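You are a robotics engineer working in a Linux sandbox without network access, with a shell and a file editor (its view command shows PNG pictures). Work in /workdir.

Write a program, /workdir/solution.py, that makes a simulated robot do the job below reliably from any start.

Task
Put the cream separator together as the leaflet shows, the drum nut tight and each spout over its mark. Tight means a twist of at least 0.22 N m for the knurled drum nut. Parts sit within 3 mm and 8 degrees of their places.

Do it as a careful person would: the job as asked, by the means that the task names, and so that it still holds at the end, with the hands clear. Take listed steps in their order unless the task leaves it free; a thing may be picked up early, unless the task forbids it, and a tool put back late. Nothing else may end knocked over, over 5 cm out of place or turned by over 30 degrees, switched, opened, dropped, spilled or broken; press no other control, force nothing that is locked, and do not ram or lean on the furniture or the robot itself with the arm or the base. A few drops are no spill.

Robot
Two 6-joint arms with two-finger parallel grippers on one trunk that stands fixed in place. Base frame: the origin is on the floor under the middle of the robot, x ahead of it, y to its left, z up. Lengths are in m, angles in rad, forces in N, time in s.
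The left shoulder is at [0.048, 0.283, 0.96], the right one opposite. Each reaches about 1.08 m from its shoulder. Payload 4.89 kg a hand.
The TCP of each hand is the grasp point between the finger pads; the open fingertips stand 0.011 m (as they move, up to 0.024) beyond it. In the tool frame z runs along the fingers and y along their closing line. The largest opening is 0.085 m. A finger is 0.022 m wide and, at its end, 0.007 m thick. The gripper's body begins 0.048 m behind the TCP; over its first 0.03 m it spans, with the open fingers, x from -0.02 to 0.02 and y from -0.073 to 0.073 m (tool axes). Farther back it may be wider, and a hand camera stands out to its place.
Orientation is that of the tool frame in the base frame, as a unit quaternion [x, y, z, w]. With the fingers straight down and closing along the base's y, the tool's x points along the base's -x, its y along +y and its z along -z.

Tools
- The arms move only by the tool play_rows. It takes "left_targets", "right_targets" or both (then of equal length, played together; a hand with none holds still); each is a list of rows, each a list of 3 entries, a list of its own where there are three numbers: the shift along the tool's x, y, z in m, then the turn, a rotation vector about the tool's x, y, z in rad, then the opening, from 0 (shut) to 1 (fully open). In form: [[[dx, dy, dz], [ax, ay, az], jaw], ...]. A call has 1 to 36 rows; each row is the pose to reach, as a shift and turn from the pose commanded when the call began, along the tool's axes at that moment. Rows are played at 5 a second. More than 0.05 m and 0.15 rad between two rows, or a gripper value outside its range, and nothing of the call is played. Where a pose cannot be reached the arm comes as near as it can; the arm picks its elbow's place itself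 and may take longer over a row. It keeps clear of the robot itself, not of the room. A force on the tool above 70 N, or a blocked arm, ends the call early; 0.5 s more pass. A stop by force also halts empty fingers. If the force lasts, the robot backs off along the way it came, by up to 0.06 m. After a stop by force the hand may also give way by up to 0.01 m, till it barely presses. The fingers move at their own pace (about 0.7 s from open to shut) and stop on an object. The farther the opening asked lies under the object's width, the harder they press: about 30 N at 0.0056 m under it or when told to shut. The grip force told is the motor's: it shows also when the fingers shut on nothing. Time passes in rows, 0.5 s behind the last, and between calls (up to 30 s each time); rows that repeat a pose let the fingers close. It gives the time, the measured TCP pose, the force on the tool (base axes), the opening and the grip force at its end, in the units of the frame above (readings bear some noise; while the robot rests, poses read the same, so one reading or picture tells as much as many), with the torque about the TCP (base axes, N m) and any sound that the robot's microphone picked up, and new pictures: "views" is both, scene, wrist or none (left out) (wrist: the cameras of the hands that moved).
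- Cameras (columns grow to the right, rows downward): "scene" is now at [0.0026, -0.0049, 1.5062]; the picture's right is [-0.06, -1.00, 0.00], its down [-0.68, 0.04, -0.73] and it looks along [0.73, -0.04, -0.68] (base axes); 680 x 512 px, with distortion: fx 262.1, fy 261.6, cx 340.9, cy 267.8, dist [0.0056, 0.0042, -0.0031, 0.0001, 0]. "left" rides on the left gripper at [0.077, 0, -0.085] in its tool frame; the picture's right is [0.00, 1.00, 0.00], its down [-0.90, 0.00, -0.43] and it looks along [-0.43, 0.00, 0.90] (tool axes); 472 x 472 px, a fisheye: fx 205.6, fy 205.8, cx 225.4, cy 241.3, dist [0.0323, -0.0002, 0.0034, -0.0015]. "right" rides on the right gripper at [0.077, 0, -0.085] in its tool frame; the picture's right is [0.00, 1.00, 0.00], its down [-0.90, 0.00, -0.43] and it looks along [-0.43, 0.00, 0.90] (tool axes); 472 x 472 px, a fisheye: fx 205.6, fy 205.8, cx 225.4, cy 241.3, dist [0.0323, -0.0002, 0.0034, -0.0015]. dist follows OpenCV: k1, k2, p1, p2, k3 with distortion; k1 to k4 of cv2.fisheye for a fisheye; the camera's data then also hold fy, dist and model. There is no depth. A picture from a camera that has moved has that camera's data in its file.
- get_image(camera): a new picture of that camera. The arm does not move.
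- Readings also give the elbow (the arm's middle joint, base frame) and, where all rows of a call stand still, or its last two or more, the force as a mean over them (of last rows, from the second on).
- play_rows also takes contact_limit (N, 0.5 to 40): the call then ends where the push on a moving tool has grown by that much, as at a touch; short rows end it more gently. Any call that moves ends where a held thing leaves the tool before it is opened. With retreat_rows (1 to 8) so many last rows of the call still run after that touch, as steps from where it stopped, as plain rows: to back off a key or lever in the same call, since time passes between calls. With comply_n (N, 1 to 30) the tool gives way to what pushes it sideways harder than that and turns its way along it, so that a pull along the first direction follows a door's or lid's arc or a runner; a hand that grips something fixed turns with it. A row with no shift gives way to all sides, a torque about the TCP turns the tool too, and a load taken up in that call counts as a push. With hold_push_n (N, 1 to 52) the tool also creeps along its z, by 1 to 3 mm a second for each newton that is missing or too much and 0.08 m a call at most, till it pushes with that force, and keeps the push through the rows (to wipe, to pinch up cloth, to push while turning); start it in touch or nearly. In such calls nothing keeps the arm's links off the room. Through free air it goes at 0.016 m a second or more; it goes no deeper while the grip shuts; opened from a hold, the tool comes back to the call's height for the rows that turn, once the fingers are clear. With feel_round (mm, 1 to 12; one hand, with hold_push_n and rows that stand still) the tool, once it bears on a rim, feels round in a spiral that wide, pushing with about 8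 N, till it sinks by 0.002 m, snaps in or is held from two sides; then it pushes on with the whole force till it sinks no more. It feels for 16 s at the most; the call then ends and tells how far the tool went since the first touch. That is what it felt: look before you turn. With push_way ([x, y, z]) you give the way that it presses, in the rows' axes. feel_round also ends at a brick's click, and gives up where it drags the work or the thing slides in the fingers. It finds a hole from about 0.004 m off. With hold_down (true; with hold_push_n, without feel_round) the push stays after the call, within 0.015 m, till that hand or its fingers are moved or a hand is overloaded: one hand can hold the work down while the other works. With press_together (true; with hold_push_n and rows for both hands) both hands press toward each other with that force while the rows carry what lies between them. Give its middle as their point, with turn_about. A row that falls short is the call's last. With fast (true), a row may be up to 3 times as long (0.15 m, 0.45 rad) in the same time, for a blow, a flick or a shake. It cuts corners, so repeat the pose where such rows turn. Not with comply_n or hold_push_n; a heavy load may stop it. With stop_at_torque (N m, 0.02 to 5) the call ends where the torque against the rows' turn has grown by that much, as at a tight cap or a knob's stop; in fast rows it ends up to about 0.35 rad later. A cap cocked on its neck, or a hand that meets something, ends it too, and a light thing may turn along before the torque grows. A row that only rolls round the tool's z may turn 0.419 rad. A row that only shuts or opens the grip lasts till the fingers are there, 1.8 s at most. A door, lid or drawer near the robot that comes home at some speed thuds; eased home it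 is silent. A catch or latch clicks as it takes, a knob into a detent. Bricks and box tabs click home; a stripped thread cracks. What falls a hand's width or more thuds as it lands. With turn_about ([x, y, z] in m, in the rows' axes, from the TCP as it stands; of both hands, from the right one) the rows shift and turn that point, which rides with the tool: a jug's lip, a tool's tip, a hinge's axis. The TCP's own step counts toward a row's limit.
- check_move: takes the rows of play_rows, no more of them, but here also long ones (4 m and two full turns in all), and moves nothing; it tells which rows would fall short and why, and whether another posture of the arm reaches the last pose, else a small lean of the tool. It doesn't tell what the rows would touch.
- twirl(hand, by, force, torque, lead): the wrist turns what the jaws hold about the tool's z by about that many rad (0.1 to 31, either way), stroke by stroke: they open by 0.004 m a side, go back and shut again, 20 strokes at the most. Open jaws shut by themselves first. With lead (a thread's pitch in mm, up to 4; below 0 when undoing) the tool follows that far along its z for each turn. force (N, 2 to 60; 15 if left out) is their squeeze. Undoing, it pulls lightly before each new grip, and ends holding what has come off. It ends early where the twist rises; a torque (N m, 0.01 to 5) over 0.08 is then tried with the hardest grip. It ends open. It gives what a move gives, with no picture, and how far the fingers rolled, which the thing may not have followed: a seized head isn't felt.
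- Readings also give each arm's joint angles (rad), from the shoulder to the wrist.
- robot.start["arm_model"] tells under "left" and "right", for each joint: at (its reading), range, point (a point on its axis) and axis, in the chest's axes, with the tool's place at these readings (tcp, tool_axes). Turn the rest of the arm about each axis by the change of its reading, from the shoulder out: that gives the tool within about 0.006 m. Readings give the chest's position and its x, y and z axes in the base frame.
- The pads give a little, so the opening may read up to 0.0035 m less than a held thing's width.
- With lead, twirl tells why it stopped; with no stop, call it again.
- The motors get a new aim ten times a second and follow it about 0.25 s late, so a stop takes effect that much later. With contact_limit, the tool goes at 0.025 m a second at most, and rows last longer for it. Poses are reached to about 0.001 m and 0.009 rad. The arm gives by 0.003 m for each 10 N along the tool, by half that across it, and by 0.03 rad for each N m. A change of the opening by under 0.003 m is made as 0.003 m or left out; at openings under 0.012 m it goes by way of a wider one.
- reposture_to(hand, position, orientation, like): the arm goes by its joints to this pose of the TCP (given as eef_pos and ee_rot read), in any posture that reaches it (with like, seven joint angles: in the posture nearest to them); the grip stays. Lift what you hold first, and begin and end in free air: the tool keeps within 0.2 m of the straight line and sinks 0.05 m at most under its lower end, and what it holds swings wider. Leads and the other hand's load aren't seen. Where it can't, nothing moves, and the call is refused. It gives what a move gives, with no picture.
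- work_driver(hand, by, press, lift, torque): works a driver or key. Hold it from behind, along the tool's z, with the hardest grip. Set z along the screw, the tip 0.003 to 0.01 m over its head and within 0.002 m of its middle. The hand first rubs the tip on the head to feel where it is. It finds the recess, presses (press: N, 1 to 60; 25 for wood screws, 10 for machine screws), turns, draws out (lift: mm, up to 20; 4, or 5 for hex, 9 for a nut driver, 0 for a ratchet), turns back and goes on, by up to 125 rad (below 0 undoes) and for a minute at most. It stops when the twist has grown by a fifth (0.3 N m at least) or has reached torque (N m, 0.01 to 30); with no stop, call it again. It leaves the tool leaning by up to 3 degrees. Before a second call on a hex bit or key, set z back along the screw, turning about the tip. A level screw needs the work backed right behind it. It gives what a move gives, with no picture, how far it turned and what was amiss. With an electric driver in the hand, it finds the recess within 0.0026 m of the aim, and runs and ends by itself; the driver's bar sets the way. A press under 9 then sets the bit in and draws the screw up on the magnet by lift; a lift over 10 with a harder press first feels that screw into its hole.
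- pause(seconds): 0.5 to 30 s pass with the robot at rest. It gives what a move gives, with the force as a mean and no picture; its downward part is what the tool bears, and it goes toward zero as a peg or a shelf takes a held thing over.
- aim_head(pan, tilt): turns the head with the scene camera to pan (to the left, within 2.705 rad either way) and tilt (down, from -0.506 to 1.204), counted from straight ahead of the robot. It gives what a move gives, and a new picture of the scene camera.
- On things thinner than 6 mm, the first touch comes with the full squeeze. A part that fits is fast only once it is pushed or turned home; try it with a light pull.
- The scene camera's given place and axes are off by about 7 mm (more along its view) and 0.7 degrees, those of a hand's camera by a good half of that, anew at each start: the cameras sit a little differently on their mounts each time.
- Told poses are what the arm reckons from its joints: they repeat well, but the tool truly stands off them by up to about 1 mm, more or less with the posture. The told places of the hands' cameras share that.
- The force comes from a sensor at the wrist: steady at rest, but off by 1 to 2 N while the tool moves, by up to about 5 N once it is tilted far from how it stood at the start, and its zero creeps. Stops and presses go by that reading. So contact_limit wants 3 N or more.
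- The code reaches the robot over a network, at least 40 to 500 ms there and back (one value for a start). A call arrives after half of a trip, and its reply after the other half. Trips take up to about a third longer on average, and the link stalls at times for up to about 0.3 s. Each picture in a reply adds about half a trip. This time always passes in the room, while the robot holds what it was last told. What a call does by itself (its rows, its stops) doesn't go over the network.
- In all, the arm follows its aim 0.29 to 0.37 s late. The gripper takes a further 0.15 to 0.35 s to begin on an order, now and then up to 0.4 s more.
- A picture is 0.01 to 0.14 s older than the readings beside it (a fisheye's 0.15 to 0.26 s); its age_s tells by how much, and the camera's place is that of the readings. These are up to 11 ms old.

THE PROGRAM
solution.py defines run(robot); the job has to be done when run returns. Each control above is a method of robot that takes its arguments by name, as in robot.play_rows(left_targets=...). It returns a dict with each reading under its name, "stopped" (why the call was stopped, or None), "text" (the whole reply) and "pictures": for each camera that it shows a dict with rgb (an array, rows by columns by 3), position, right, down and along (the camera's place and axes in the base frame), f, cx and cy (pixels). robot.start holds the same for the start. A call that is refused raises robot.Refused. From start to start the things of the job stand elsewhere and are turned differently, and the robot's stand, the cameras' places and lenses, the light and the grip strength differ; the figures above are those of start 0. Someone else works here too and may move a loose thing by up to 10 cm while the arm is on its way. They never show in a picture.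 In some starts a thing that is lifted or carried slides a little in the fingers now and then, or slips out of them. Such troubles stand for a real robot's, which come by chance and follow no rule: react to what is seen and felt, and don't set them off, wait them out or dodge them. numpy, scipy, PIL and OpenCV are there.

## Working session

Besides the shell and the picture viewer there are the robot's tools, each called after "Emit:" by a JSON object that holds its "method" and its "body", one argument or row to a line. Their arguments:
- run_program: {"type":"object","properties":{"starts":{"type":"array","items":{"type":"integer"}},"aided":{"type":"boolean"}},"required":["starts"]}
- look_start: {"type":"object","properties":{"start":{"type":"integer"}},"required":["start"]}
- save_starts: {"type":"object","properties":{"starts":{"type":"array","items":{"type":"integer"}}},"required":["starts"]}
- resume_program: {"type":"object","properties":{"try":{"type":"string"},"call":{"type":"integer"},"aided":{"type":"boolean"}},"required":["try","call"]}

Start 0 reads:
time: 0.0
left_eef_pos: [0.661, 0.2313, 1.0567]
left_ee_rot: [0.0, 1.0, -0.002, -0.001]
left_contact_force: [0.0, 0.0, 0.0]
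left_wrist_torque: [0.0, 0.0, 0.0]
left_gripper_width: 0.0852
left_grasp_force: 0.1
left_joint angles: [0.089, 0.309, 0.0, 1.431, 1.738, 1.567, 0.089]
left_elbow: [0.188, 0.402, 1.3648]
right_eef_pos: [0.5243, -0.1975, 1.072]
right_ee_rot: [0.0, 1.0, 0.0, 0.0]
right_contact_force: [0.0, 0.0, 0.0]
right_wrist_torque: [0.0, 0.0, 0.0]
right_gripper_width: 0.0852
right_grasp_force: 0.1
right_joint angles: [0.183, 0.028, 0.0, 1.724, 1.752, 1.571, 0.183]
right_elbow: [0.07, -0.4112, 1.3848]
chest position: [0.0001, -0.0, 0.96]
chest axes: [[1.0, 0.0, 0.0], [0.0, 1.0, 0.0], [0.0, 0.0, 1.0]]
head pan, tilt: [-0.056, 0.752]
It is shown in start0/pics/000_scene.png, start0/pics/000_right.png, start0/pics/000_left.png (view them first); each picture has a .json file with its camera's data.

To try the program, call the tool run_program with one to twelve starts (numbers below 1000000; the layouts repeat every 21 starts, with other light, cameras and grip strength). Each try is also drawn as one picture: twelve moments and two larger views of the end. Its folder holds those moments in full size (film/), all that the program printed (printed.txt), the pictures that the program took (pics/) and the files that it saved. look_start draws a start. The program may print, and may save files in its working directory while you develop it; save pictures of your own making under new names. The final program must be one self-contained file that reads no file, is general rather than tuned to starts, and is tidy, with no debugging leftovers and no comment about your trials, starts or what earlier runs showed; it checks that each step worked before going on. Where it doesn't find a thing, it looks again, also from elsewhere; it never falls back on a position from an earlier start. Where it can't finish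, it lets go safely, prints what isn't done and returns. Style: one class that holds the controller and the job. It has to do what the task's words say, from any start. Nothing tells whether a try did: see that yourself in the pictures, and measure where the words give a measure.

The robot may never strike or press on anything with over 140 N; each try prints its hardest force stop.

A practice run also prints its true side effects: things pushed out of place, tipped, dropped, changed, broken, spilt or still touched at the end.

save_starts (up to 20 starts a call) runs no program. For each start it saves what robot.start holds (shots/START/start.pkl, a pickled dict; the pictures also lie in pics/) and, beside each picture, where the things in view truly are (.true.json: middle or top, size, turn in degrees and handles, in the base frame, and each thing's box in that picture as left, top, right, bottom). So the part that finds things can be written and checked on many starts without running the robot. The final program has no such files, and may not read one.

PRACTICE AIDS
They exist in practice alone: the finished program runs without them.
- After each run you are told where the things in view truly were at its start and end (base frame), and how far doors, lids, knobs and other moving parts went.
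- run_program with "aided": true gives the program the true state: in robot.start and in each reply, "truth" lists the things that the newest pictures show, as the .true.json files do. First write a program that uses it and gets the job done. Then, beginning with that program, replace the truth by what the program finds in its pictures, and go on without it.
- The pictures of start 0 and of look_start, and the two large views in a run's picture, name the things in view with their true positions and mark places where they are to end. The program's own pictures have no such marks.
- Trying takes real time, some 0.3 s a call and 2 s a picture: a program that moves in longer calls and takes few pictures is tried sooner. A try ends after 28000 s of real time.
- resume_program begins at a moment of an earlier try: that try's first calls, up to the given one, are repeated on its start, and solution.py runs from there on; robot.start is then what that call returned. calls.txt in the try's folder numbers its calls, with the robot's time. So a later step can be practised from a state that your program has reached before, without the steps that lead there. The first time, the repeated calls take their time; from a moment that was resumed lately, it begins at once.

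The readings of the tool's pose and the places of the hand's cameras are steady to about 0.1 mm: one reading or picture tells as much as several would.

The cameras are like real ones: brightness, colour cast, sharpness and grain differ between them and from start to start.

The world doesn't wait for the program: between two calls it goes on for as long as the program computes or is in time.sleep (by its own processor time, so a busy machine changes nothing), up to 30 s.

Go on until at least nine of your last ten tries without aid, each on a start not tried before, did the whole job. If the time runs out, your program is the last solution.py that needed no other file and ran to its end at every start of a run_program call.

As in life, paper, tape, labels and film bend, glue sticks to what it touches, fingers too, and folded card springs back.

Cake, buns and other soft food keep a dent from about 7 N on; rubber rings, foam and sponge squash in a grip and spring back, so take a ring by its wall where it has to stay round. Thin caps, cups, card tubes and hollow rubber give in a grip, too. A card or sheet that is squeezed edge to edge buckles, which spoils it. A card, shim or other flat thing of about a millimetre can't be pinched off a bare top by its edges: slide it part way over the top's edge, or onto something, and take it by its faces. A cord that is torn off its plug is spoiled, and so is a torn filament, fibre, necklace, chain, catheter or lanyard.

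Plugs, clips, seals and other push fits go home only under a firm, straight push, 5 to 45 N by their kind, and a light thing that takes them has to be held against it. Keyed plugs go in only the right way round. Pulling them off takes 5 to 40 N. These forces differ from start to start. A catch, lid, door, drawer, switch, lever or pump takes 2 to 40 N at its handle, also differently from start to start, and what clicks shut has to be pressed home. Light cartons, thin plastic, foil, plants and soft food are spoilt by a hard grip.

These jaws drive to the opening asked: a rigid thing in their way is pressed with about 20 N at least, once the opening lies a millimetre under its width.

```bash
cd /workdir; ls -laR . | head -50; cat start0/pics/*.json; nproc; free -g; python3 -c "import cv2, numpy, scipy; print(cv2.__version__, numpy.__version__, scipy.__version__)"
```

```text
.:
total 16
drwxr-xr-x  4 agent agent 4096 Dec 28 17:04 .
drwxr-xr-x 22 root  root  4096 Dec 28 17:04 ..
drwxr-xr-x  2 agent agent 4096 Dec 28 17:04 pics
drwxr-xr-x  3 agent agent 4096 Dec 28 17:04 start0

./pics:
total 8
drwxr-xr-x 2 agent agent 4096 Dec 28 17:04 .
drwxr-xr-x 4 agent agent 4096 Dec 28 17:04 ..

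./start0:
total 12
drwxr-xr-x 3 agent agent 4096 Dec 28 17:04 .
drwxr-xr-x 4 agent agent 4096 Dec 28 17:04 ..
drwxr-xr-x 2 agent agent 4096 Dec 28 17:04 pics

./start0/pics:
total 1140
drwxr-xr-x 2 agent agent   4096 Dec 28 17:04 .
drwxr-xr-x 3 agent agent   4096 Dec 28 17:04 ..
-rw-r--r-- 1 agent agent    269 Jan  1  1970 000_left.json
-rw-r--r-- 1 agent agent 301955 Jan  1  1970 000_left.png
-rw-r--r-- 1 agent agent    273 Jan  1  1970 000_right.json
-rw-r--r-- 1 agent agent 349622 Jan  1  1970 000_right.png
-rw-r--r-- 1 agent agent    278 Jan  1  1970 000_scene.json
-rw-r--r-- 1 agent agent 487640 Jan  1  1970 000_scene.png
{"position": [0.584, 0.2305, 1.1416], "right": [0.0, 1.0, -0.0027], "down": [0.9035, 0.0011, 0.4285], "along": [0.4285, -0.0024, -0.9035], "f": 205.6, "cx": 225.4, "cy": 241.3, "fy": 205.8, "dist": [0.0323, -0.0002, 0.0034, -0.0015], "model": "fisheye", "age_s": 0.201}{"position": [0.4462, -0.1985, 1.1567], "right": [-0.0001, 1.0, 0.0015], "down": [0.9034, -0.0006, 0.4289], "along": [0.4289, 0.0014, -0.9034], "f": 205.6, "cx": 225.4, "cy": 241.3, "fy": 205.8, "dist": [0.0323, -0.0002, 0.0034, -0.0015], "model": "fisheye", "age_s": 0.21}{"position": [0.0026, -0.0049, 1.5062], "right": [-0.0558, -0.9984, 0.0], "down": [-0.6817, 0.0381, -0.7307], "along": [0.7295, -0.0408, -0.6827], "f": 262.1, "cx": 340.9, "cy": 267.8, "fy": 261.6, "dist": [0.0056, 0.0042, -0.0031, 0.0001, 0], "model": "radial", "age_s": 0.028}2
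               total        used        free      shared  buff/cache   available
Mem:               3           0           3           0           0           3
Swap:              0           0           0
4.12.0 2.3.5 1.16.1
```

View /workdir/start0/pics/000_scene.png

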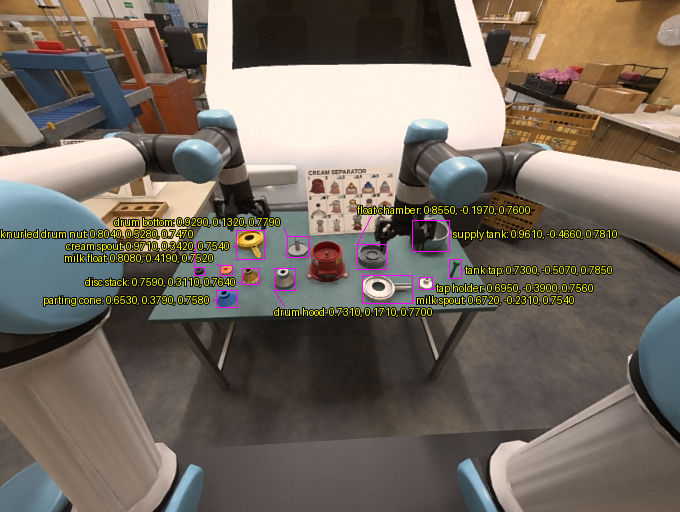

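View /workdir/start0/pics/000_right.png

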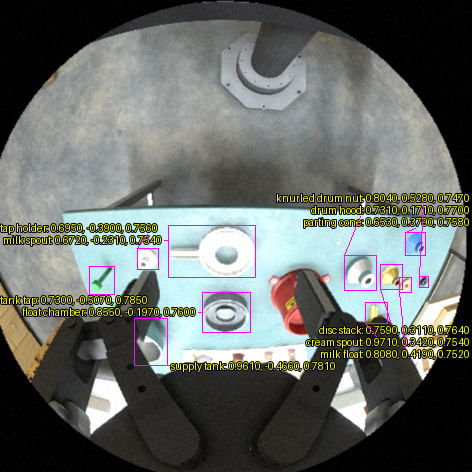

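View /workdir/start0/pics/000_left.png

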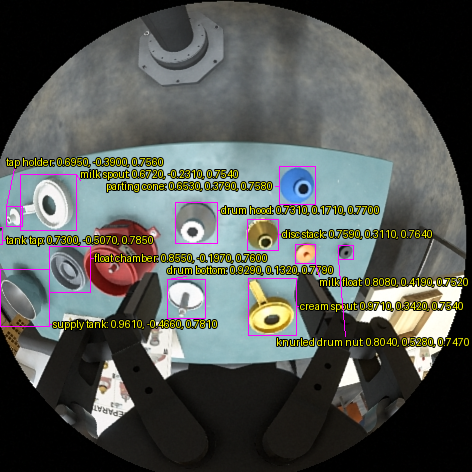

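Emit:
{"method": "save_starts", "body": {
  "starts": [0,1,2,3,4,5,6,7,8,9,10,11,12,13,14,15,16,17,18,19]
}}

```text
shots/0: start.pkl, pics/000_scene.true.json, pics/000_right.true.json, pics/000_left.true.json
shots/1: start.pkl, pics/000_scene.true.json, pics/000_right.true.json, pics/000_left.true.json
shots/2: start.pkl, pics/000_scene.true.json, pics/000_right.true.json, pics/000_left.true.json
shots/3: start.pkl, pics/000_scene.true.json, pics/000_right.true.json, pics/000_left.true.json
shots/4: start.pkl, pics/000_scene.true.json, pics/000_right.true.json, pics/000_left.true.json
shots/5: start.pkl, pics/000_scene.true.json, pics/000_right.true.json, pics/000_left.true.json
shots/6: start.pkl, pics/000_scene.true.json, pics/000_right.true.json, pics/000_left.true.json
shots/7: start.pkl, pics/000_scene.true.json, pics/000_right.true.json, pics/000_left.true.json
shots/8: start.pkl, pics/000_scene.true.json, pics/000_right.true.json, pics/000_left.true.json
shots/9: start.pkl, pics/000_scene.true.json, pics/000_right.true.json, pics/000_left.true.json
shots/10: start.pkl, pics/000_scene.true.json, pics/000_right.true.json, pics/000_left.true.json
shots/11: start.pkl, pics/000_scene.true.json, pics/000_right.true.json, pics/000_left.true.json
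shots/12: start.pkl, pics/000_scene.true.json, pics/000_right.true.json, pics/000_left.true.json
shots/13: start.pkl, pics/000_scene.true.json, pics/000_right.true.json, pics/000_left.true.json
shots/14: start.pkl, pics/000_scene.true.json, pics/000_right.true.json, pics/000_left.true.json
shots/15: start.pkl, pics/000_scene.true.json, pics/000_right.true.json, pics/000_left.true.json
shots/16: start.pkl, pics/000_scene.true.json, pics/000_right.true.json, pics/000_left.true.json
shots/17: start.pkl, pics/000_scene.true.json, pics/000_right.true.json, pics/000_left.true.json
shots/18: start.pkl, pics/000_scene.true.json, pics/000_right.true.json, pics/000_left.true.json
shots/19: start.pkl, pics/000_scene.true.json, pics/000_right.true.json, pics/000_left.true.json
```

```bash
cd /workdir; ls -R shots | head -30; cat shots/0/pics/*scene*.true.json
```

```text
shots:
0
1
10
11
12
13
14
15
16
17
18
19
2
3
4
5
6
7
8
9

shots/0:
pics
start.pkl

shots/0/pics:
000_left.json
000_left.png
000_left.true.json
{"time_s": 0.0, "things": [{"name": "drum bottom", "centre": [0.929, 0.132, 0.779], "size": [0.092, 0.092, 0.078], "yaw": -19.0, "tilt": 0, "foot_top_z": [0.74, 0.818], "box": [287, 236, 308, 257]}, {"name": "disc stack", "centre": [0.759, 0.311, 0.764], "size": [0.066, 0.066, 0.048], "yaw": -93.0, "tilt": 0, "foot_top_z": [0.74, 0.788], "box": [242, 268, 259, 284]}, {"name": "parting cone", "centre": [0.653, 0.379, 0.758], "size": [0.075, 0.073, 0.036], "yaw": 26.0, "tilt": 0, "foot_top_z": [0.74, 0.776], "box": [216, 290, 237, 307]}, {"name": "drum hood", "centre": [0.731, 0.171, 0.77], "size": [0.084, 0.084, 0.06], "yaw": -83.0, "tilt": 0, "foot_top_z": [0.74, 0.8], "box": [274, 268, 295, 290]}, {"name": "milk spout", "centre": [0.672, -0.231, 0.754], "size": [0.124, 0.196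, 0.029], "yaw": 3.0, "tilt": 0, "foot_top_z": [0.74, 0.769], "box": [362, 275, 412, 303]}, {"name": "cream spout", "centre": [0.971, 0.342, 0.754], "size": [0.124, 0.196, 0.029], "yaw": -63.0, "tilt": 0, "foot_top_z": [0.74, 0.769], "box": [236, 230, 264, 259]}, {"name": "float chamber", "centre": [0.855, -0.197, 0.76], "size": [0.124, 0.124, 0.041], "yaw": 97.0, "tilt": 0, "foot_top_z": [0.74, 0.781], "box": [357, 244, 386, 269]}, {"name": "milk float", "centre": [0.808, 0.419, 0.752], "size": [0.049, 0.049, 0.023], "yaw": -101.0, "tilt": 0, "foot_top_z": [0.74, 0.763], "box": [220, 265, 232, 275]}, {"name": "supply tank", "centre": [0.961, -0.466, 0.781], "size": [0.169, 0.169, 0.082], "yaw": 110.0, "tilt": 0, "foot_top_z": [0.74, 0.822], "box": [412, 220, 449, 251]}, {"name": "tank tap", "centre": [0.73, -0.507, 0.785], "size": [0.026, 0.026, 0.09], "yaw": -147.0, "tilt": 0, "foot_top_z": [0.74, 0.83], "box": [449, 259, 461, 278]}, {"name": "knurled drum nut", "centre": [0.804, 0.528, 0.747], "size": [0.036, 0.036, 0.014], "yaw": -7.0, "tilt": 0, "foot_top_z": [0.74, 0.754], "box": [194, 267, 204, 275]}, {"name": "tap holder", "centre": [0.695, -0.39, 0.756], "size": [0.052, 0.052, 0.032], "yaw": -90.0, "tilt": 0, "foot_top_z": [0.74, 0.772], "box": [419, 277, 432, 289]}]}
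```

```bash
cd /workdir; python3 -c "
import pickle, numpy as np
s=pickle.load(open('shots/0/start.pkl','rb'))
def show(d,ind=0):
    for k,v in d.items():
        if isinstance(v,dict):
            print(' '*ind,k,':'); show(v,ind+2)
        elif isinstance(v,np.ndarray): print(' '*ind,k,v.shape,v.dtype)
        else: print(' '*ind,k,repr(v)[:1500])
show(s)
from PIL import Image
ims=[]
W=Image.new('RGB',(4*420,5*250))
for i in range(20):
    s=pickle.load(open(f'shots/{i}/start.pkl','rb'))
    im=Image.fromarray(s['pictures']['scene']['rgb']).crop((130,130,550,380))
    W.paste(im,((i%4)*420,(i//4)*250))
W.save('pics/all_scene.png')
s=pickle.load(open(f'shots/0/start.pkl','rb'))
Image.fromarray(s['pictures']['scene']['rgb']).crop((180,150,500,330)).resize((1600,900),Image.BICUBIC).save('pics/z0.png')
"
```

```text
 stopped None
 text 'time: 0.0\nleft_eef_pos: [0.661, 0.2313, 1.0567]\nleft_ee_rot: [0.0, 1.0, -0.002, -0.001]\nleft_contact_force: [0.0, 0.0, 0.0]\nleft_wrist_torque: [0.0, 0.0, 0.0]\nleft_gripper_width: 0.0852\nleft_grasp_force: 0.1\nleft_joint angles: [0.089, 0.309, 0.0, 1.431, 1.738, 1.567, 0.089]\nleft_elbow: [0.188, 0.402, 1.3648]\nright_eef_pos: [0.5243, -0.1975, 1.072]\nright_ee_rot: [0.0, 1.0, 0.0, 0.0]\nright_contact_force: [0.0, 0.0, 0.0]\nright_wrist_torque: [0.0, 0.0, 0.0]\nright_gripper_width: 0.0852\nright_grasp_force: 0.1\nright_joint angles: [0.183, 0.028, 0.0, 1.724, 1.752, 1.571, 0.183]\nright_elbow: [0.07, -0.4112, 1.3848]\nchest position: [0.0001, -0.0, 0.96]\nchest axes: [[1.0, 0.0, 0.0], [0.0, 1.0, 0.0], [0.0, 0.0, 1.0]]\nhead pan, tilt: [-0.056, 0.752]'
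 time 0.0
 left_eef_pos [0.661, 0.2313, 1.0567]
 left_ee_rot [0.0, 1.0, -0.002, -0.001]
 left_contact_force [0.0, 0.0, 0.0]
 left_wrist_torque [0.0, 0.0, 0.0]
 left_gripper_width 0.0852
 left_grasp_force 0.1
 left_joint angles [0.089, 0.309, 0.0, 1.431, 1.738, 1.567, 0.089]
 left_elbow [0.188, 0.402, 1.3648]
 right_eef_pos [0.5243, -0.1975, 1.072]
 right_ee_rot [0.0, 1.0, 0.0, 0.0]
 right_contact_force [0.0, 0.0, 0.0]
 right_wrist_torque [0.0, 0.0, 0.0]
 right_gripper_width 0.0852
 right_grasp_force 0.1
 right_joint angles [0.183, 0.028, 0.0, 1.724, 1.752, 1.571, 0.183]
 right_elbow [0.07, -0.4112, 1.3848]
 chest position [0.0001, -0.0, 0.96]
 chest axes [[1.0, 0.0, 0.0], [0.0, 1.0, 0.0], [0.0, 0.0, 1.0]]
 head pan, tilt [-0.056, 0.752]
 pictures :
   scene :
     position (3,) float64
     right (3,) float64
     down (3,) float64
     along (3,) float64
     f 262.1
     cx 340.9
     cy 267.8
     fy 261.6
     dist (5,) float64
     model 'radial'
     age_s 0.028
     rgb (512, 680, 3) uint8
   right :
     position (3,) float64
     right (3,) float64
     down (3,) float64
     along (3,) float64
     f 205.6
     cx 225.4
     cy 241.3
     fy 205.8
     dist (4,) float64
     model 'fisheye'
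     age_s 0.21
     rgb (472, 472, 3) uint8
   left :
     position (3,) float64
     right (3,) float64
     down (3,) float64
     along (3,) float64
     f 205.6
     cx 225.4
     cy 241.3
     fy 205.8
     dist (4,) float64
     model 'fisheye'
     age_s 0.201
     rgb (472, 472, 3) uint8
 arm_model :
   left :
     at [0.08884, 0.30892, 0.0, 1.43082, 1.73887, 1.56783, 0.08901]
     range [[-2.96706, 2.96706], [-1.65806, 1.95477], [0.0, 0.0], [0.03491, 2.86234], [-1.15192, 4.76475], [-2.96706, 2.96706], [-3.05433, 3.05433]]
     point [[0.06, 0.42, 0.0], [0.0478, 0.2825, 0.0], [0.0478, 0.2825, 0.0], [0.1881, 0.4016, 0.4049], [0.573, 0.3673, 0.339], [0.5617, 0.2408, 0.339], [0.6612, 0.2316, 0.2389]]
     axis [[0.0, 0.0, -1.0], [0.0888, 0.9961, 0.0], [0.0, 0.0, 0.0], [0.0888, 0.9961, 0.0], [-0.0888, -0.9961, 0.0], [0.9961, -0.0888, -0.0009], [0.0012, 0.0028, 1.0]]
     slides [False, False, False, False, False, False, False]
     tcp [0.661, 0.2312, 0.0968]
     tool_axes [[-1.0, 0.0, 0.0012], [-0.0001, 1.0, -0.0028], [-0.0012, -0.0028, -1.0]]
   right :
     at [0.18291, 0.02723, 0.0, 1.72491, 1.75161, 1.56992, 0.18274]
     range [[-2.96706, 2.96706], [-1.65806, 1.95477], [0.0, 0.0], [0.03491, 2.86234], [-1.15192, 4.76475], [-2.96706, 2.96706], [-3.05433, 3.05433]]
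     point [[0.06, -0.42, 0.0], [0.0349, -0.2843, 0.0], [0.0349, -0.2843, 0.0], [0.0701, -0.411, 0.4248], [0.4493, -0.3409, 0.3541], [0.4262, -0.216, 0.3541], [0.5244, -0.1978, 0.254]]
     axis [[0.0, 0.0, 1.0], [-0.1819, 0.9833, 0.0], [0.0, 0.0, 0.0], [-0.1819, 0.9833, 0.0], [0.1819, -0.9833, 0.0], [-0.9833, -0.1819, 0.0007], [-0.0008, 0.0007, -1.0]]
     slides [False, False, False, False, False, False, False]
     tcp [0.5243, -0.1977, 0.112]
     tool_axes [[-1.0, -0.0002, 0.0008], [-0.0002, 1.0, 0.0007], [-0.0008, 0.0007, -1.0]]
```

View /workdir/pics/all_scene.png

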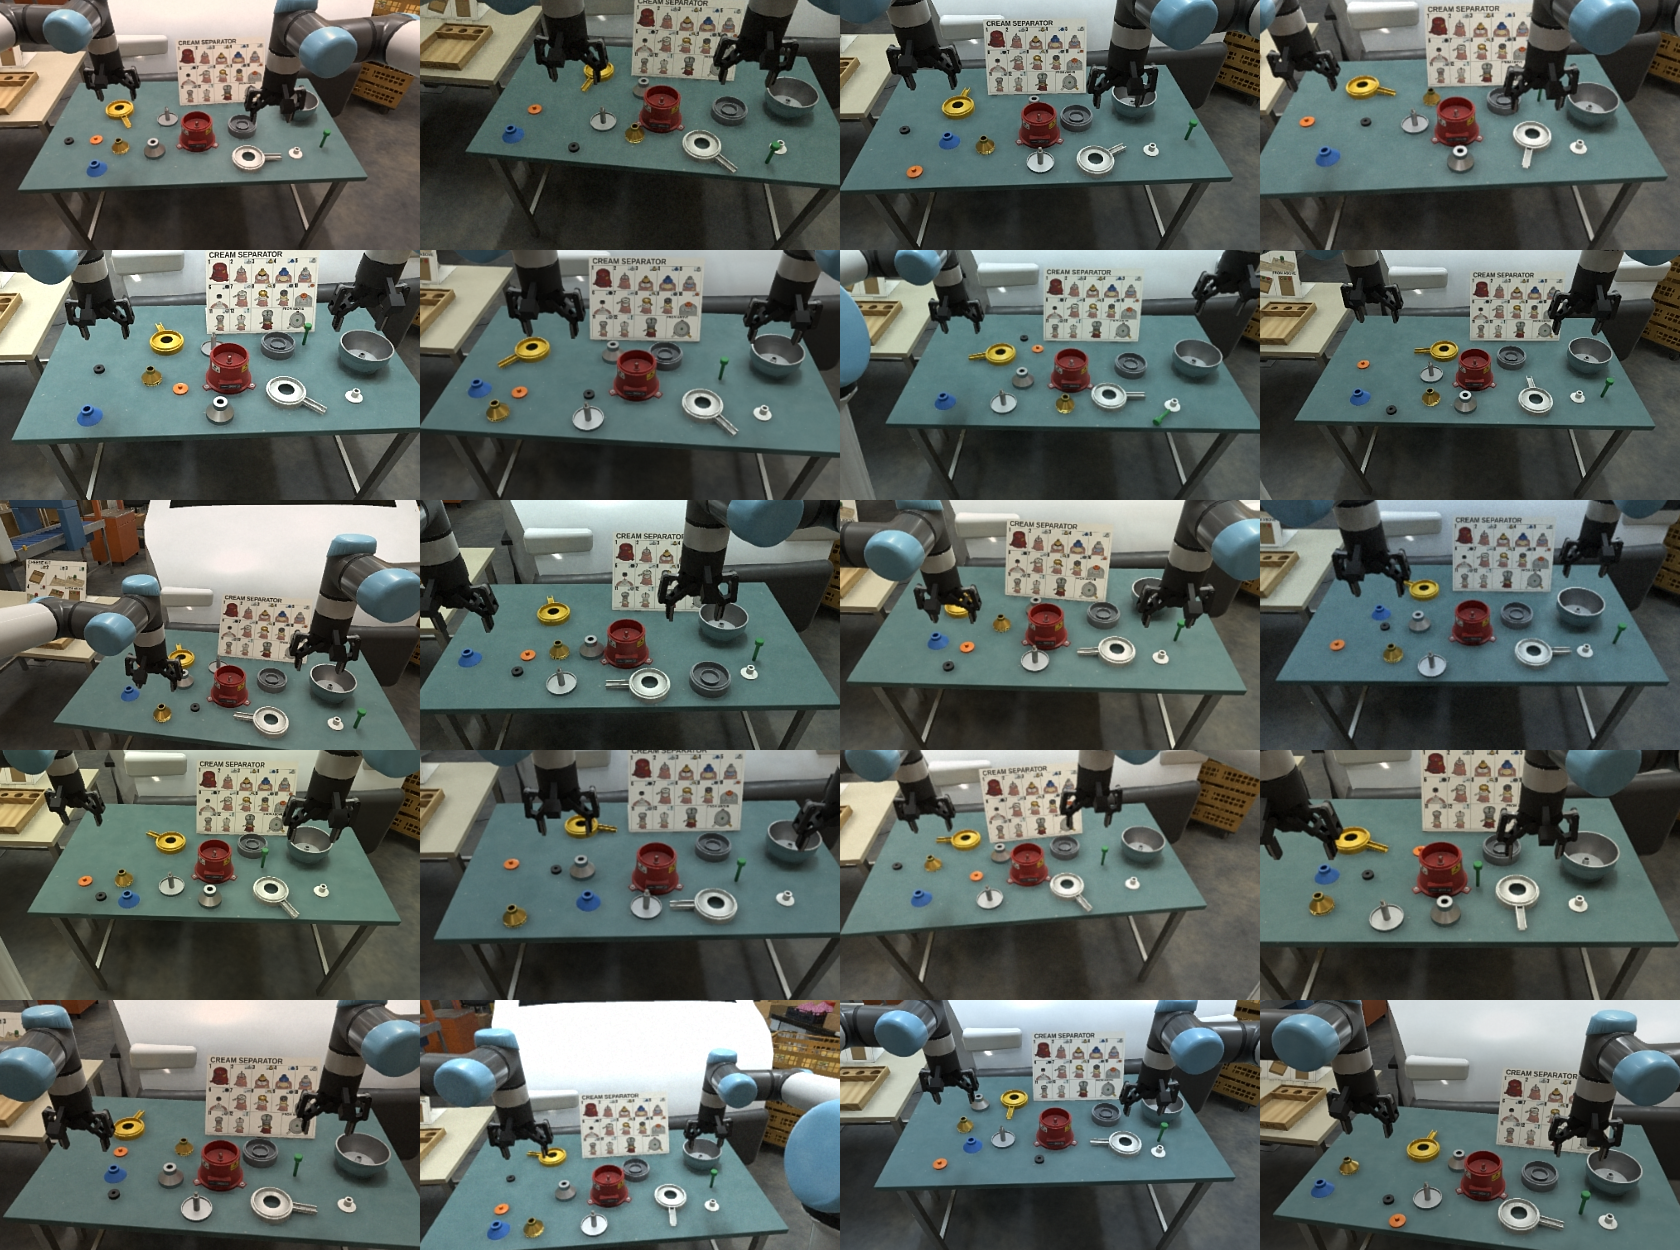

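View /workdir/pics/z0.png

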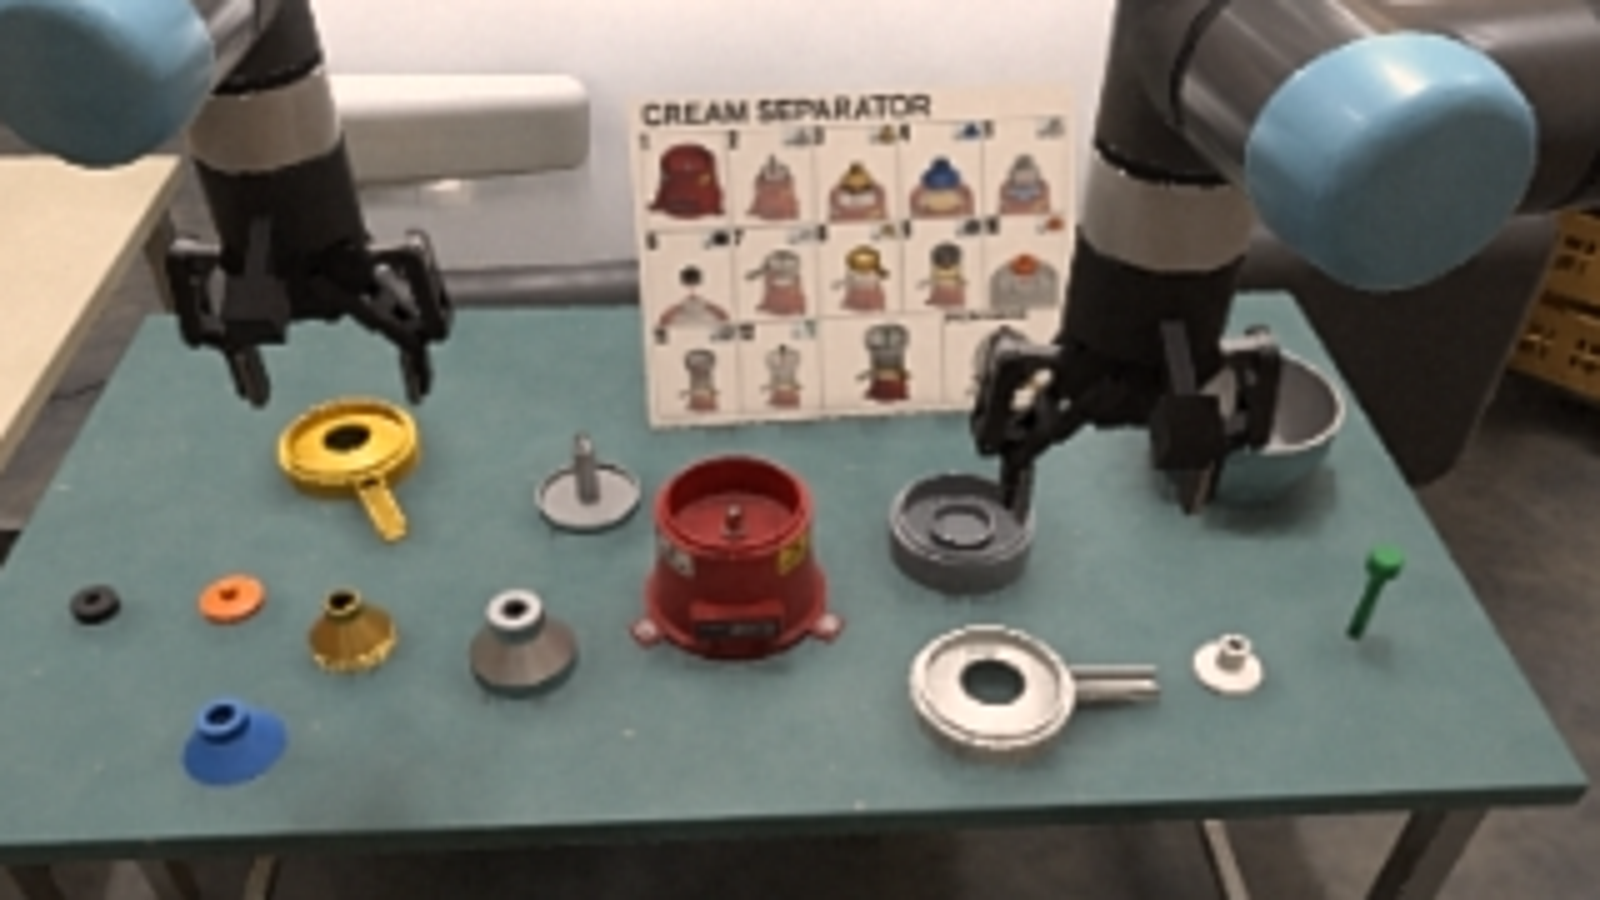

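```bash
cd /workdir; python3 -c "
import json, numpy as np, pickle
from collections import defaultdict
D=defaultdict(dict)
for i in range(20):
    for c in ['scene','left','right']:
        t=json.load(open(f'shots/{i}/pics/000_{c}.true.json'))
        for th in t['things']:
            D[th['name']][i]=th
for n,d in D.items():
    C=np.array([v['centre'] for v in d.values()])
    print(n,len(d),'x',C[:,0].min(),C[:,0].max(),'y',C[:,1].min(),C[:,1].max(),'z',C[:,2].min(),C[:,2].max(), set(tuple(v['size']) for v in d.values()), set(v['tilt'] for v in d.values()), set(k for v in d.values() for k in v))
    print('   yaw',[v['yaw'] for v in d.values()])
for i in range(20):
    s=pickle.load(open(f'shots/{i}/start.pkl','rb'))
    p=s['pictures']
    print(i,s['left_eef_pos'],s['right_eef_pos'],s['head pan, tilt'],s['chest position'],p['scene']['f'],p['scene']['rgb'].shape,p['left']['f'],p['left']['cx'],p['left']['cy'],p['right']['f'],p['left']['rgb'].shape, p['scene']['position'])
"
```

```text
drum bottom 20 x 0.627 0.956 y -0.063 0.268 z 0.779 0.779 {(0.092, 0.092, 0.078)} {0} {'name', 'tilt', 'centre', 'size', 'box', 'yaw', 'foot_top_z'}
   yaw [-19.0, 4.0, 84.0, 70.0, -24.0, 24.0, 83.0, 6.0, -132.0, 155.0, -38.0, 86.0, 112.0, -174.0, -42.0, 114.0, 90.0, 75.0, -83.0, -168.0]
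disc stack 20 x 0.639 0.975 y -0.028 0.589 z 0.764 0.764 {(0.066, 0.066, 0.048)} {0} {'name', 'tilt', 'centre', 'size', 'box', 'yaw', 'foot_top_z'}
   yaw [-93.0, -127.0, 133.0, -38.0, 84.0, -102.0, -99.0, -176.0, 72.0, 97.0, -36.0, -16.0, 167.0, -134.0, -97.0, 158.0, -77.0, -33.0, -124.0, -96.0]
parting cone 20 x 0.635 0.898 y 0.111 0.63 z 0.758 0.758 {(0.075, 0.073, 0.036)} {0} {'name', 'tilt', 'centre', 'size', 'box', 'yaw', 'foot_top_z'}
   yaw [26.0, 126.0, -76.0, -84.0, -32.0, 180.0, -14.0, 56.0, 110.0, 133.0, -154.0, 174.0, -89.0, 13.0, -81.0, 9.0, -23.0, 18.0, 126.0, 10.0]
drum hood 20 x 0.641 1.008 y -0.061 0.282 z 0.77 0.77 {(0.084, 0.084, 0.06)} {0} {'name', 'tilt', 'centre', 'size', 'box', 'yaw', 'foot_top_z'}
   yaw [-83.0, 162.0, 25.0, 109.0, 108.0, 60.0, 6.0, -78.0, -95.0, 94.0, 150.0, 101.0, -148.0, 174.0, -63.0, 127.0, 67.0, 140.0, -83.0, 162.0]
milk spout 20 x 0.647 0.743 y -0.303 -0.033 z 0.754 0.754 {(0.124, 0.196, 0.029)} {0} {'name', 'tilt', 'centre', 'size', 'box', 'yaw', 'foot_top_z'}
   yaw [3.0, -42.0, 31.0, -109.0, -38.0, -49.0, 5.0, 92.0, 173.0, 176.0, -179.0, 7.0, -56.0, 177.0, -62.0, -89.0, -4.0, -97.0, 171.0, -7.0]
cream spout 20 x 0.924 1.103 y 0.124 0.468 z 0.754 0.754 {(0.124, 0.196, 0.029)} {0} {'name', 'tilt', 'centre', 'size', 'box', 'yaw', 'foot_top_z'}
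   yaw [-63.0, -107.0, 83.0, -18.0, 108.0, -135.0, -171.0, 180.0, 111.0, 107.0, 84.0, 145.0, 147.0, -9.0, 174.0, -20.0, 81.0, 161.0, -97.0, 85.0]
float chamber 20 x 0.711 0.949 y -0.311 -0.044 z 0.76 0.76 {(0.124, 0.124, 0.041)} {0} {'name', 'tilt', 'centre', 'size', 'box', 'yaw', 'foot_top_z'}
   yaw [97.0, -7.0, -94.0, -122.0, 96.0, -61.0, -90.0, -97.0, -8.0, -11.0, 177.0, 44.0, 96.0, -2.0, 0.0, -87.0, -73.0, 167.0, -94.0, 138.0]
milk float 20 x 0.603 0.981 y 0.059 0.522 z 0.752 0.752 {(0.049, 0.049, 0.023)} {0} {'name', 'tilt', 'centre', 'size', 'box', 'yaw', 'foot_top_z'}
   yaw [-101.0, 11.0, -119.0, 148.0, 137.0, -155.0, -81.0, -164.0, -45.0, 60.0, 117.0, 33.0, 173.0, -71.0, 90.0, -83.0, 44.0, -109.0, -39.0, 78.0]
supply tank 20 x 0.854 0.982 y -0.572 -0.323 z 0.781 0.781 {(0.169, 0.169, 0.082)} {0} {'name', 'tilt', 'centre', 'size', 'box', 'yaw', 'foot_top_z'}
   yaw [110.0, 66.0, -113.0, -108.0, 117.0, 159.0, 162.0, -153.0, -55.0, 105.0, -105.0, -92.0, -20.0, -110.0, 62.0, -108.0, -81.0, -115.0, 175.0, 52.0]
tank tap 20 x 0.611 0.974 y -0.536 -0.007 z 0.75 0.785 {(0.026, 0.026, 0.09)} {0, 85} {'name', 'tilt', 'centre', 'size', 'box', 'yaw', 'foot_top_z'}
   yaw [-147.0, -63.0, -91.0, 41.0, 42.0, 78.0, -155.0, 60.0, 177.0, 31.0, 75.0, 44.0, -123.0, 43.0, 46.0, -171.0, -149.0, 71.0, -157.0, 141.0]
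knurled drum nut 20 x 0.619 1.057 y 0.014 0.528 z 0.747 0.747 {(0.036, 0.036, 0.014)} {0} {'name', 'tilt', 'centre', 'size', 'box', 'yaw', 'foot_top_z'}
   yaw [-7.0, 108.0, 77.0, 21.0, -42.0, -101.0, 172.0, 136.0, 80.0, -36.0, 106.0, 73.0, 61.0, 164.0, 40.0, -86.0, 108.0, -98.0, 59.0, -130.0]
tap holder 18 x 0.663 0.695 y -0.49 -0.29 z 0.756 0.756 {(0.052, 0.052, 0.032)} {0} {'name', 'tilt', 'centre', 'size', 'box', 'yaw', 'foot_top_z'}
   yaw [-90.0, -90.0, -90.0, -90.0, -90.0, -119.0, -90.0, -90.0, -90.0, -90.0, -90.0, -90.0, -90.0, -90.0, -90.0, -90.0, -90.0, -90.0]
0 [0.661, 0.2313, 1.0567] [0.5243, -0.1975, 1.072] [-0.056, 0.752] [0.0001, -0.0, 0.96] 262.1 (512, 680, 3) 205.6 225.4 241.3 205.6 (472, 472, 3) [ 0.0026 -0.0049  1.5062]
1 [0.5252, 0.1958, 1.103] [0.5362, -0.1653, 1.1181] [0.12, 0.82] [-0.0001, -0.0001, 0.9599] 302.6 (512, 680, 3) 205.6 225.4 241.3 205.6 (472, 472, 3) [-1.4000e-03  1.0300e-02  1.5003e+00]
2 [0.586, 0.2427, 1.1148] [0.531, -0.1817, 1.0915] [-0.037, 0.778] [0.0001, -0.0, 0.9601] 298.6 (512, 680, 3) 205.6 225.4 241.3 205.6 (472, 472, 3) [ 1.4000e-03 -3.2000e-03  1.5039e+00]
3 [0.6662, 0.3423, 1.0383] [0.5323, -0.175, 1.0662] [-0.052, 0.78] [0.0, -0.0001, 0.9601] 320.7 (512, 680, 3) 205.6 225.4 241.3 205.6 (472, 472, 3) [ 1.2000e-03 -4.6000e-03  1.5038e+00]
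4 [0.6639, 0.2203, 1.0269] [0.5815, -0.3468, 1.0958] [-0.038, 0.792] [0.0001, -0.0002, 0.9599] 328.3 (512, 680, 3) 205.6 225.4 241.3 205.6 (472, 472, 3) [ 7.0000e-04 -3.3000e-03  1.5026e+00]
5 [0.555, 0.2144, 1.1156] [0.622, -0.2613, 1.0726] [0.087, 0.768] [-0.0001, 0.0, 0.9601] 333.9 (512, 680, 3) 205.6 225.4 241.3 205.6 (472, 472, 3) [0.0016 0.0076 1.5047]
6 [0.7063, 0.2867, 1.0267] [0.6457, -0.3982, 1.1294] [0.019, 0.787] [-0.0001, 0.0, 0.9601] 285.6 (512, 680, 3) 205.6 225.4 241.3 205.6 (472, 472, 3) [1.0000e-03 1.7000e-03 1.5032e+00]
7 [0.6495, 0.2651, 1.1019] [0.5625, -0.2399, 1.1314] [0.023, 0.785] [0.0001, -0.0001, 0.9601] 268.0 (512, 680, 3) 205.6 225.4 241.3 205.6 (472, 472, 3) [1.0000e-03 1.9000e-03 1.5032e+00]
8 [0.5105, 0.2317, 1.0348] [0.5331, -0.1734, 1.1219] [0.143, 0.576] [-0.0, -0.0001, 0.9602] 267.4 (512, 680, 3) 205.6 225.4 241.3 205.6 (472, 472, 3) [0.0089 0.0137 1.5224]
9 [0.5366, 0.3203, 1.1045] [0.5439, -0.1353, 1.1231] [-0.017, 0.695] [0.0, 0.0, 0.9601] 332.8 (512, 680, 3) 205.6 225.4 241.3 205.6 (472, 472, 3) [ 0.0054 -0.0017  1.5114]
10 [0.559, 0.2642, 1.0243] [0.5086, -0.2356, 1.0671] [0.031, 0.77] [0.0, 0.0002, 0.96] 305.5 (512, 680, 3) 205.6 225.4 241.3 205.6 (472, 472, 3) [0.0019 0.0028 1.5047]
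11 [0.5227, 0.2031, 1.1246] [0.6808, -0.2946, 1.0705] [0.016, 0.789] [0.0, -0.0001, 0.9601] 294.7 (512, 680, 3) 205.6 225.4 241.3 205.6 (472, 472, 3) [1.000e-03 1.400e-03 1.503e+00]
12 [0.6827, 0.382, 1.0313] [0.5168, -0.2173, 1.1181] [0.033, 0.808] [-0.0001, -0.0001, 0.96] 282.0 (512, 680, 3) 205.6 225.4 241.3 205.6 (472, 472, 3) [-2.0000e-04  2.8000e-03  1.5013e+00]
13 [0.591, 0.1217, 1.0877] [0.5103, -0.3889, 1.1017] [-0.014, 0.775] [0.0001, 0.0002, 0.96] 344.1 (512, 680, 3) 205.6 225.4 241.3 205.6 (472, 472, 3) [ 1.6000e-03 -1.3000e-03  1.5042e+00]
14 [0.6874, 0.2595, 1.0499] [0.5846, -0.1623, 1.107] [-0.082, 0.805] [-0.0001, -0.0001, 0.96] 275.9 (512, 680, 3) 205.6 225.4 241.3 205.6 (472, 472, 3) [-2.0000e-04 -7.0000e-03  1.5016e+00]
15 [0.4781, 0.2923, 1.1153] [0.5492, -0.1124, 1.0564] [0.005, 0.787] [0.0001, -0.0, 0.9601] 363.1 (512, 680, 3) 205.6 225.4 241.3 205.6 (472, 472, 3) [1.0000e-03 3.0000e-04 1.5031e+00]
16 [0.5584, 0.3468, 1.0477] [0.616, -0.1947, 1.0819] [0.086, 0.658] [-0.0001, 0.0, 0.96] 327.7 (512, 680, 3) 205.6 225.4 241.3 205.6 (472, 472, 3) [0.0067 0.0079 1.5148]
17 [0.5815, 0.2044, 1.1141] [0.6919, -0.3157, 1.0363] [-0.087, 0.586] [0.0, -0.0001, 0.9599] 270.6 (512, 680, 3) 205.6 225.4 241.3 205.6 (472, 472, 3) [ 0.0093 -0.0083  1.5216]
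18 [0.6415, 0.2447, 1.0473] [0.5901, -0.2843, 1.0312] [-0.035, 0.752] [-0.0002, -0.0001, 0.96] 270.0 (512, 680, 3) 205.6 225.4 241.3 205.6 (472, 472, 3) [ 0.0027 -0.0031  1.5063]
19 [0.5516, 0.3312, 1.1128] [0.5964, -0.1377, 1.0694] [0.148, 0.62] [-0.0001, -0.0, 0.9598] 322.9 (512, 680, 3) 205.6 225.4 241.3 205.6 (472, 472, 3) [0.0074 0.014  1.5183]
```

Emit:
{"method": "look_start", "body": {
  "start": 4
}}

```text
time: 0.0
left_eef_pos: [0.6639, 0.2203, 1.0269]
left_ee_rot: [-0.001, 1.0, 0.0, 0.0]
left_contact_force: [0.0, 0.0, 0.0]
left_wrist_torque: [0.0, 0.0, 0.0]
left_gripper_width: 0.0851
left_grasp_force: 0.1
left_joint angles: [0.108, 0.339, 0.0, 1.47, 1.808, 1.571, 0.108]
left_elbow: [0.199, 0.3979, 1.3609]
right_eef_pos: [0.5815, -0.3468, 1.0958]
right_ee_rot: [0.0, 1.0, 0.0, 0.0]
right_contact_force: [0.0, 0.0, 0.0]
right_wrist_torque: [0.0, 0.0, 0.0]
right_gripper_width: 0.0851
right_grasp_force: 0.1
right_joint angles: [-0.119, 0.047, 0.0, 1.644, 1.691, 1.571, -0.119]
right_elbow: [0.0811, -0.415, 1.385]
chest position: [0.0001, -0.0002, 0.9599]
chest axes: [[1.0, 0.0004, 0.0], [-0.0004, 1.0, 0.0], [0.0, 0.0, 1.0]]
head pan, tilt: [-0.038, 0.792]
pictures: runs/002_start4/pics/000_scene.png, runs/002_start4/pics/000_right.png, runs/002_start4/pics/000_left.png
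```

```bash
mkdir -p /workdir/dev; cd /workdir; cat > dev/base.py <<'EOF'
import numpy as np, cv2, pickle, os, sys, time
from scipy.spatial.transform import Rotation as Rot

def down(yaw=0.0):
    return Rot.from_euler('z', yaw).as_matrix() @ np.diag([-1.0, 1.0, -1.0])

CAM_P = np.array([0.077, 0, -0.085])
def cam_axes():
    a = np.arcsin(0.4285)
    along = np.array([-np.sin(a), 0, np.cos(a)]); right = np.array([0, 1., 0])
    return np.column_stack([right, np.cross(along, right), along])

class Ctl:
    def __init__(s, robot):
        s.r = robot; s.last = robot.start; s.jaw = {'left': 1.0, 'right': 1.0}; s.shots = []
    def pose(s, h):
        return np.array(s.last[h + '_eef_pos']), Rot.from_quat(s.last[h + '_ee_rot']).as_matrix()
    def rows(s, h, p, R=None, jaw=None, step=0.04, astep=0.13):
        p0, R0 = s.pose(h)
        if R is None: R = R0
        if jaw is not None: s.jaw[h] = jaw
        d = R0.T @ (np.array(p) - p0); w = Rot.from_matrix(R0.T @ R).as_rotvec()
        n = int(max(1, np.ceil(np.linalg.norm(d) / step), np.ceil(np.linalg.norm(w) / astep)))
        return [[list(d * k / n), list(w * k / n), s.jaw[h]] for k in range(1, n + 1)]
    def move(s, h, p, R=None, jaw=None, step=0.04, astep=0.13, hold=1, **kw):
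        while True:
            rows = s.rows(h, p, R, jaw, step, astep)
            done = len(rows) + hold <= 36
            rows = rows + [rows[-1]] * hold if done else rows[:30]
            s.last = s.r.play_rows(**{h + '_targets': rows}, **kw)
            if s.last['stopped']: print('STOPPED', s.last['stopped']); return s.last
            if done: return s.last
    def snap(s, h, tag):
        rep = s.r.get_image(camera=h)
        pic = rep['pictures'][h]
        d = dict(pic); d['tag'] = tag; d['hand'] = h
        if h != 'scene': d['tcp'], d['R'] = s.pose(h)
        d['truth'] = rep.get('truth')
        s.shots.append(d)
        return d
    def save(s):
        pickle.dump(s.shots, open('shots.pkl', 'wb'))
    def look_pose(s, target, dist, yaw, pitch):
        """camera looks at target; pitch: angle of view axis from straight down"""
        Rt = down(yaw) @ Rot.from_euler('y', -(pitch - np.arcsin(0.4285))).as_matrix()
        al = Rt @ cam_axes()[:, 2]
        return np.array(target) - dist * al - Rt @ CAM_P, Rt
EOF
python3 -c "
import sys; sys.path.insert(0,'dev')
from base import *
c=Ctl.__new__(Ctl)
p,R=c.look_pose([1,0,0.8],0.2,0,1.0); print(p,R, R@cam_axes())
s=pickle.load(open('shots/0/start.pkl','rb'))['pictures']['scene']
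def ray(u,v): return s['right']*(u-s['cx'])/s['f']+s['down']*(v-s['cy'])/s['fy']+s['along']
for (u,v,z) in [(310,235,0.74),(375,232,0.74),(327,251,0.84),(327,251,0.83),(327,281,0.74),(150,318,0.74),(497,306,0.74),(210,212,0.74),(438,209,0.74)]:
    d=ray(u,v); print(u,v,s['position']+d*(z-s['position'][2])/d[2])
"

```

```text
[0.94200671 0.         0.87663262] [[-0.84875602  0.          0.52878465]
 [ 0.          1.          0.        ]
 [-0.52878465  0.         -0.84875602]] [[ 0.          0.54030231  0.84147098]
 [ 1.          0.          0.        ]
 [ 0.          0.84147098 -0.54030231]]
310 235 [1.06754794 0.08859726 0.74      ]
375 232 [ 1.07494598 -0.23620345  0.74      ]
327 251 [0.81598589 0.00526583 0.84      ]
327 251 [0.82819523 0.00541842 0.83      ]
327 281 [0.74589755 0.01008264 0.74      ]
150 318 [0.59786168 0.64098203 0.74      ]
497 306 [ 0.58178472 -0.61624655  0.74      ]
210 212 [1.31553716 0.64911586 0.74      ]
438 209 [ 1.27657606 -0.62446922  0.74      ]
```

```bash
cd /workdir; cat > solution.py <<'EOF'
import sys; sys.path.insert(0,'/workdir/dev')
from base import *
def run(robot):
    c=Ctl(robot)
    print(os.getcwd()); print(robot.start.get('truth'))
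    h='right'
    c.move('left',[0.55,0.45,1.1],down(0))
    for tgt,dist in [([1.11,-0.11,0.88],0.27),([1.13,-0.02,0.94],0.19),([1.13,-0.2,0.94],0.19),([1.10,-0.22,0.82],0.2),([1.10,-0.05,0.82],0.2)]:
        p,R=c.look_pose(tgt,dist,0,1.05)
        p=p+np.array([0,0,0.03])
        print(p)
        r=c.move(h,p,R); print(r['text'])
        c.snap(h,'leaf')
    c.move(h,[0.8,-0.05,1.0],down(0))
    for yaw in [0,1.5,-1.5]:
        c.move(h,[0.82,0.0,0.92],down(yaw)); c.snap(h,'housing')
    c.move(h,[0.6,-0.3,1.05],down(0))
    c.snap('scene','scene')
    c.save()
EOF
```

```text
(no output)
```

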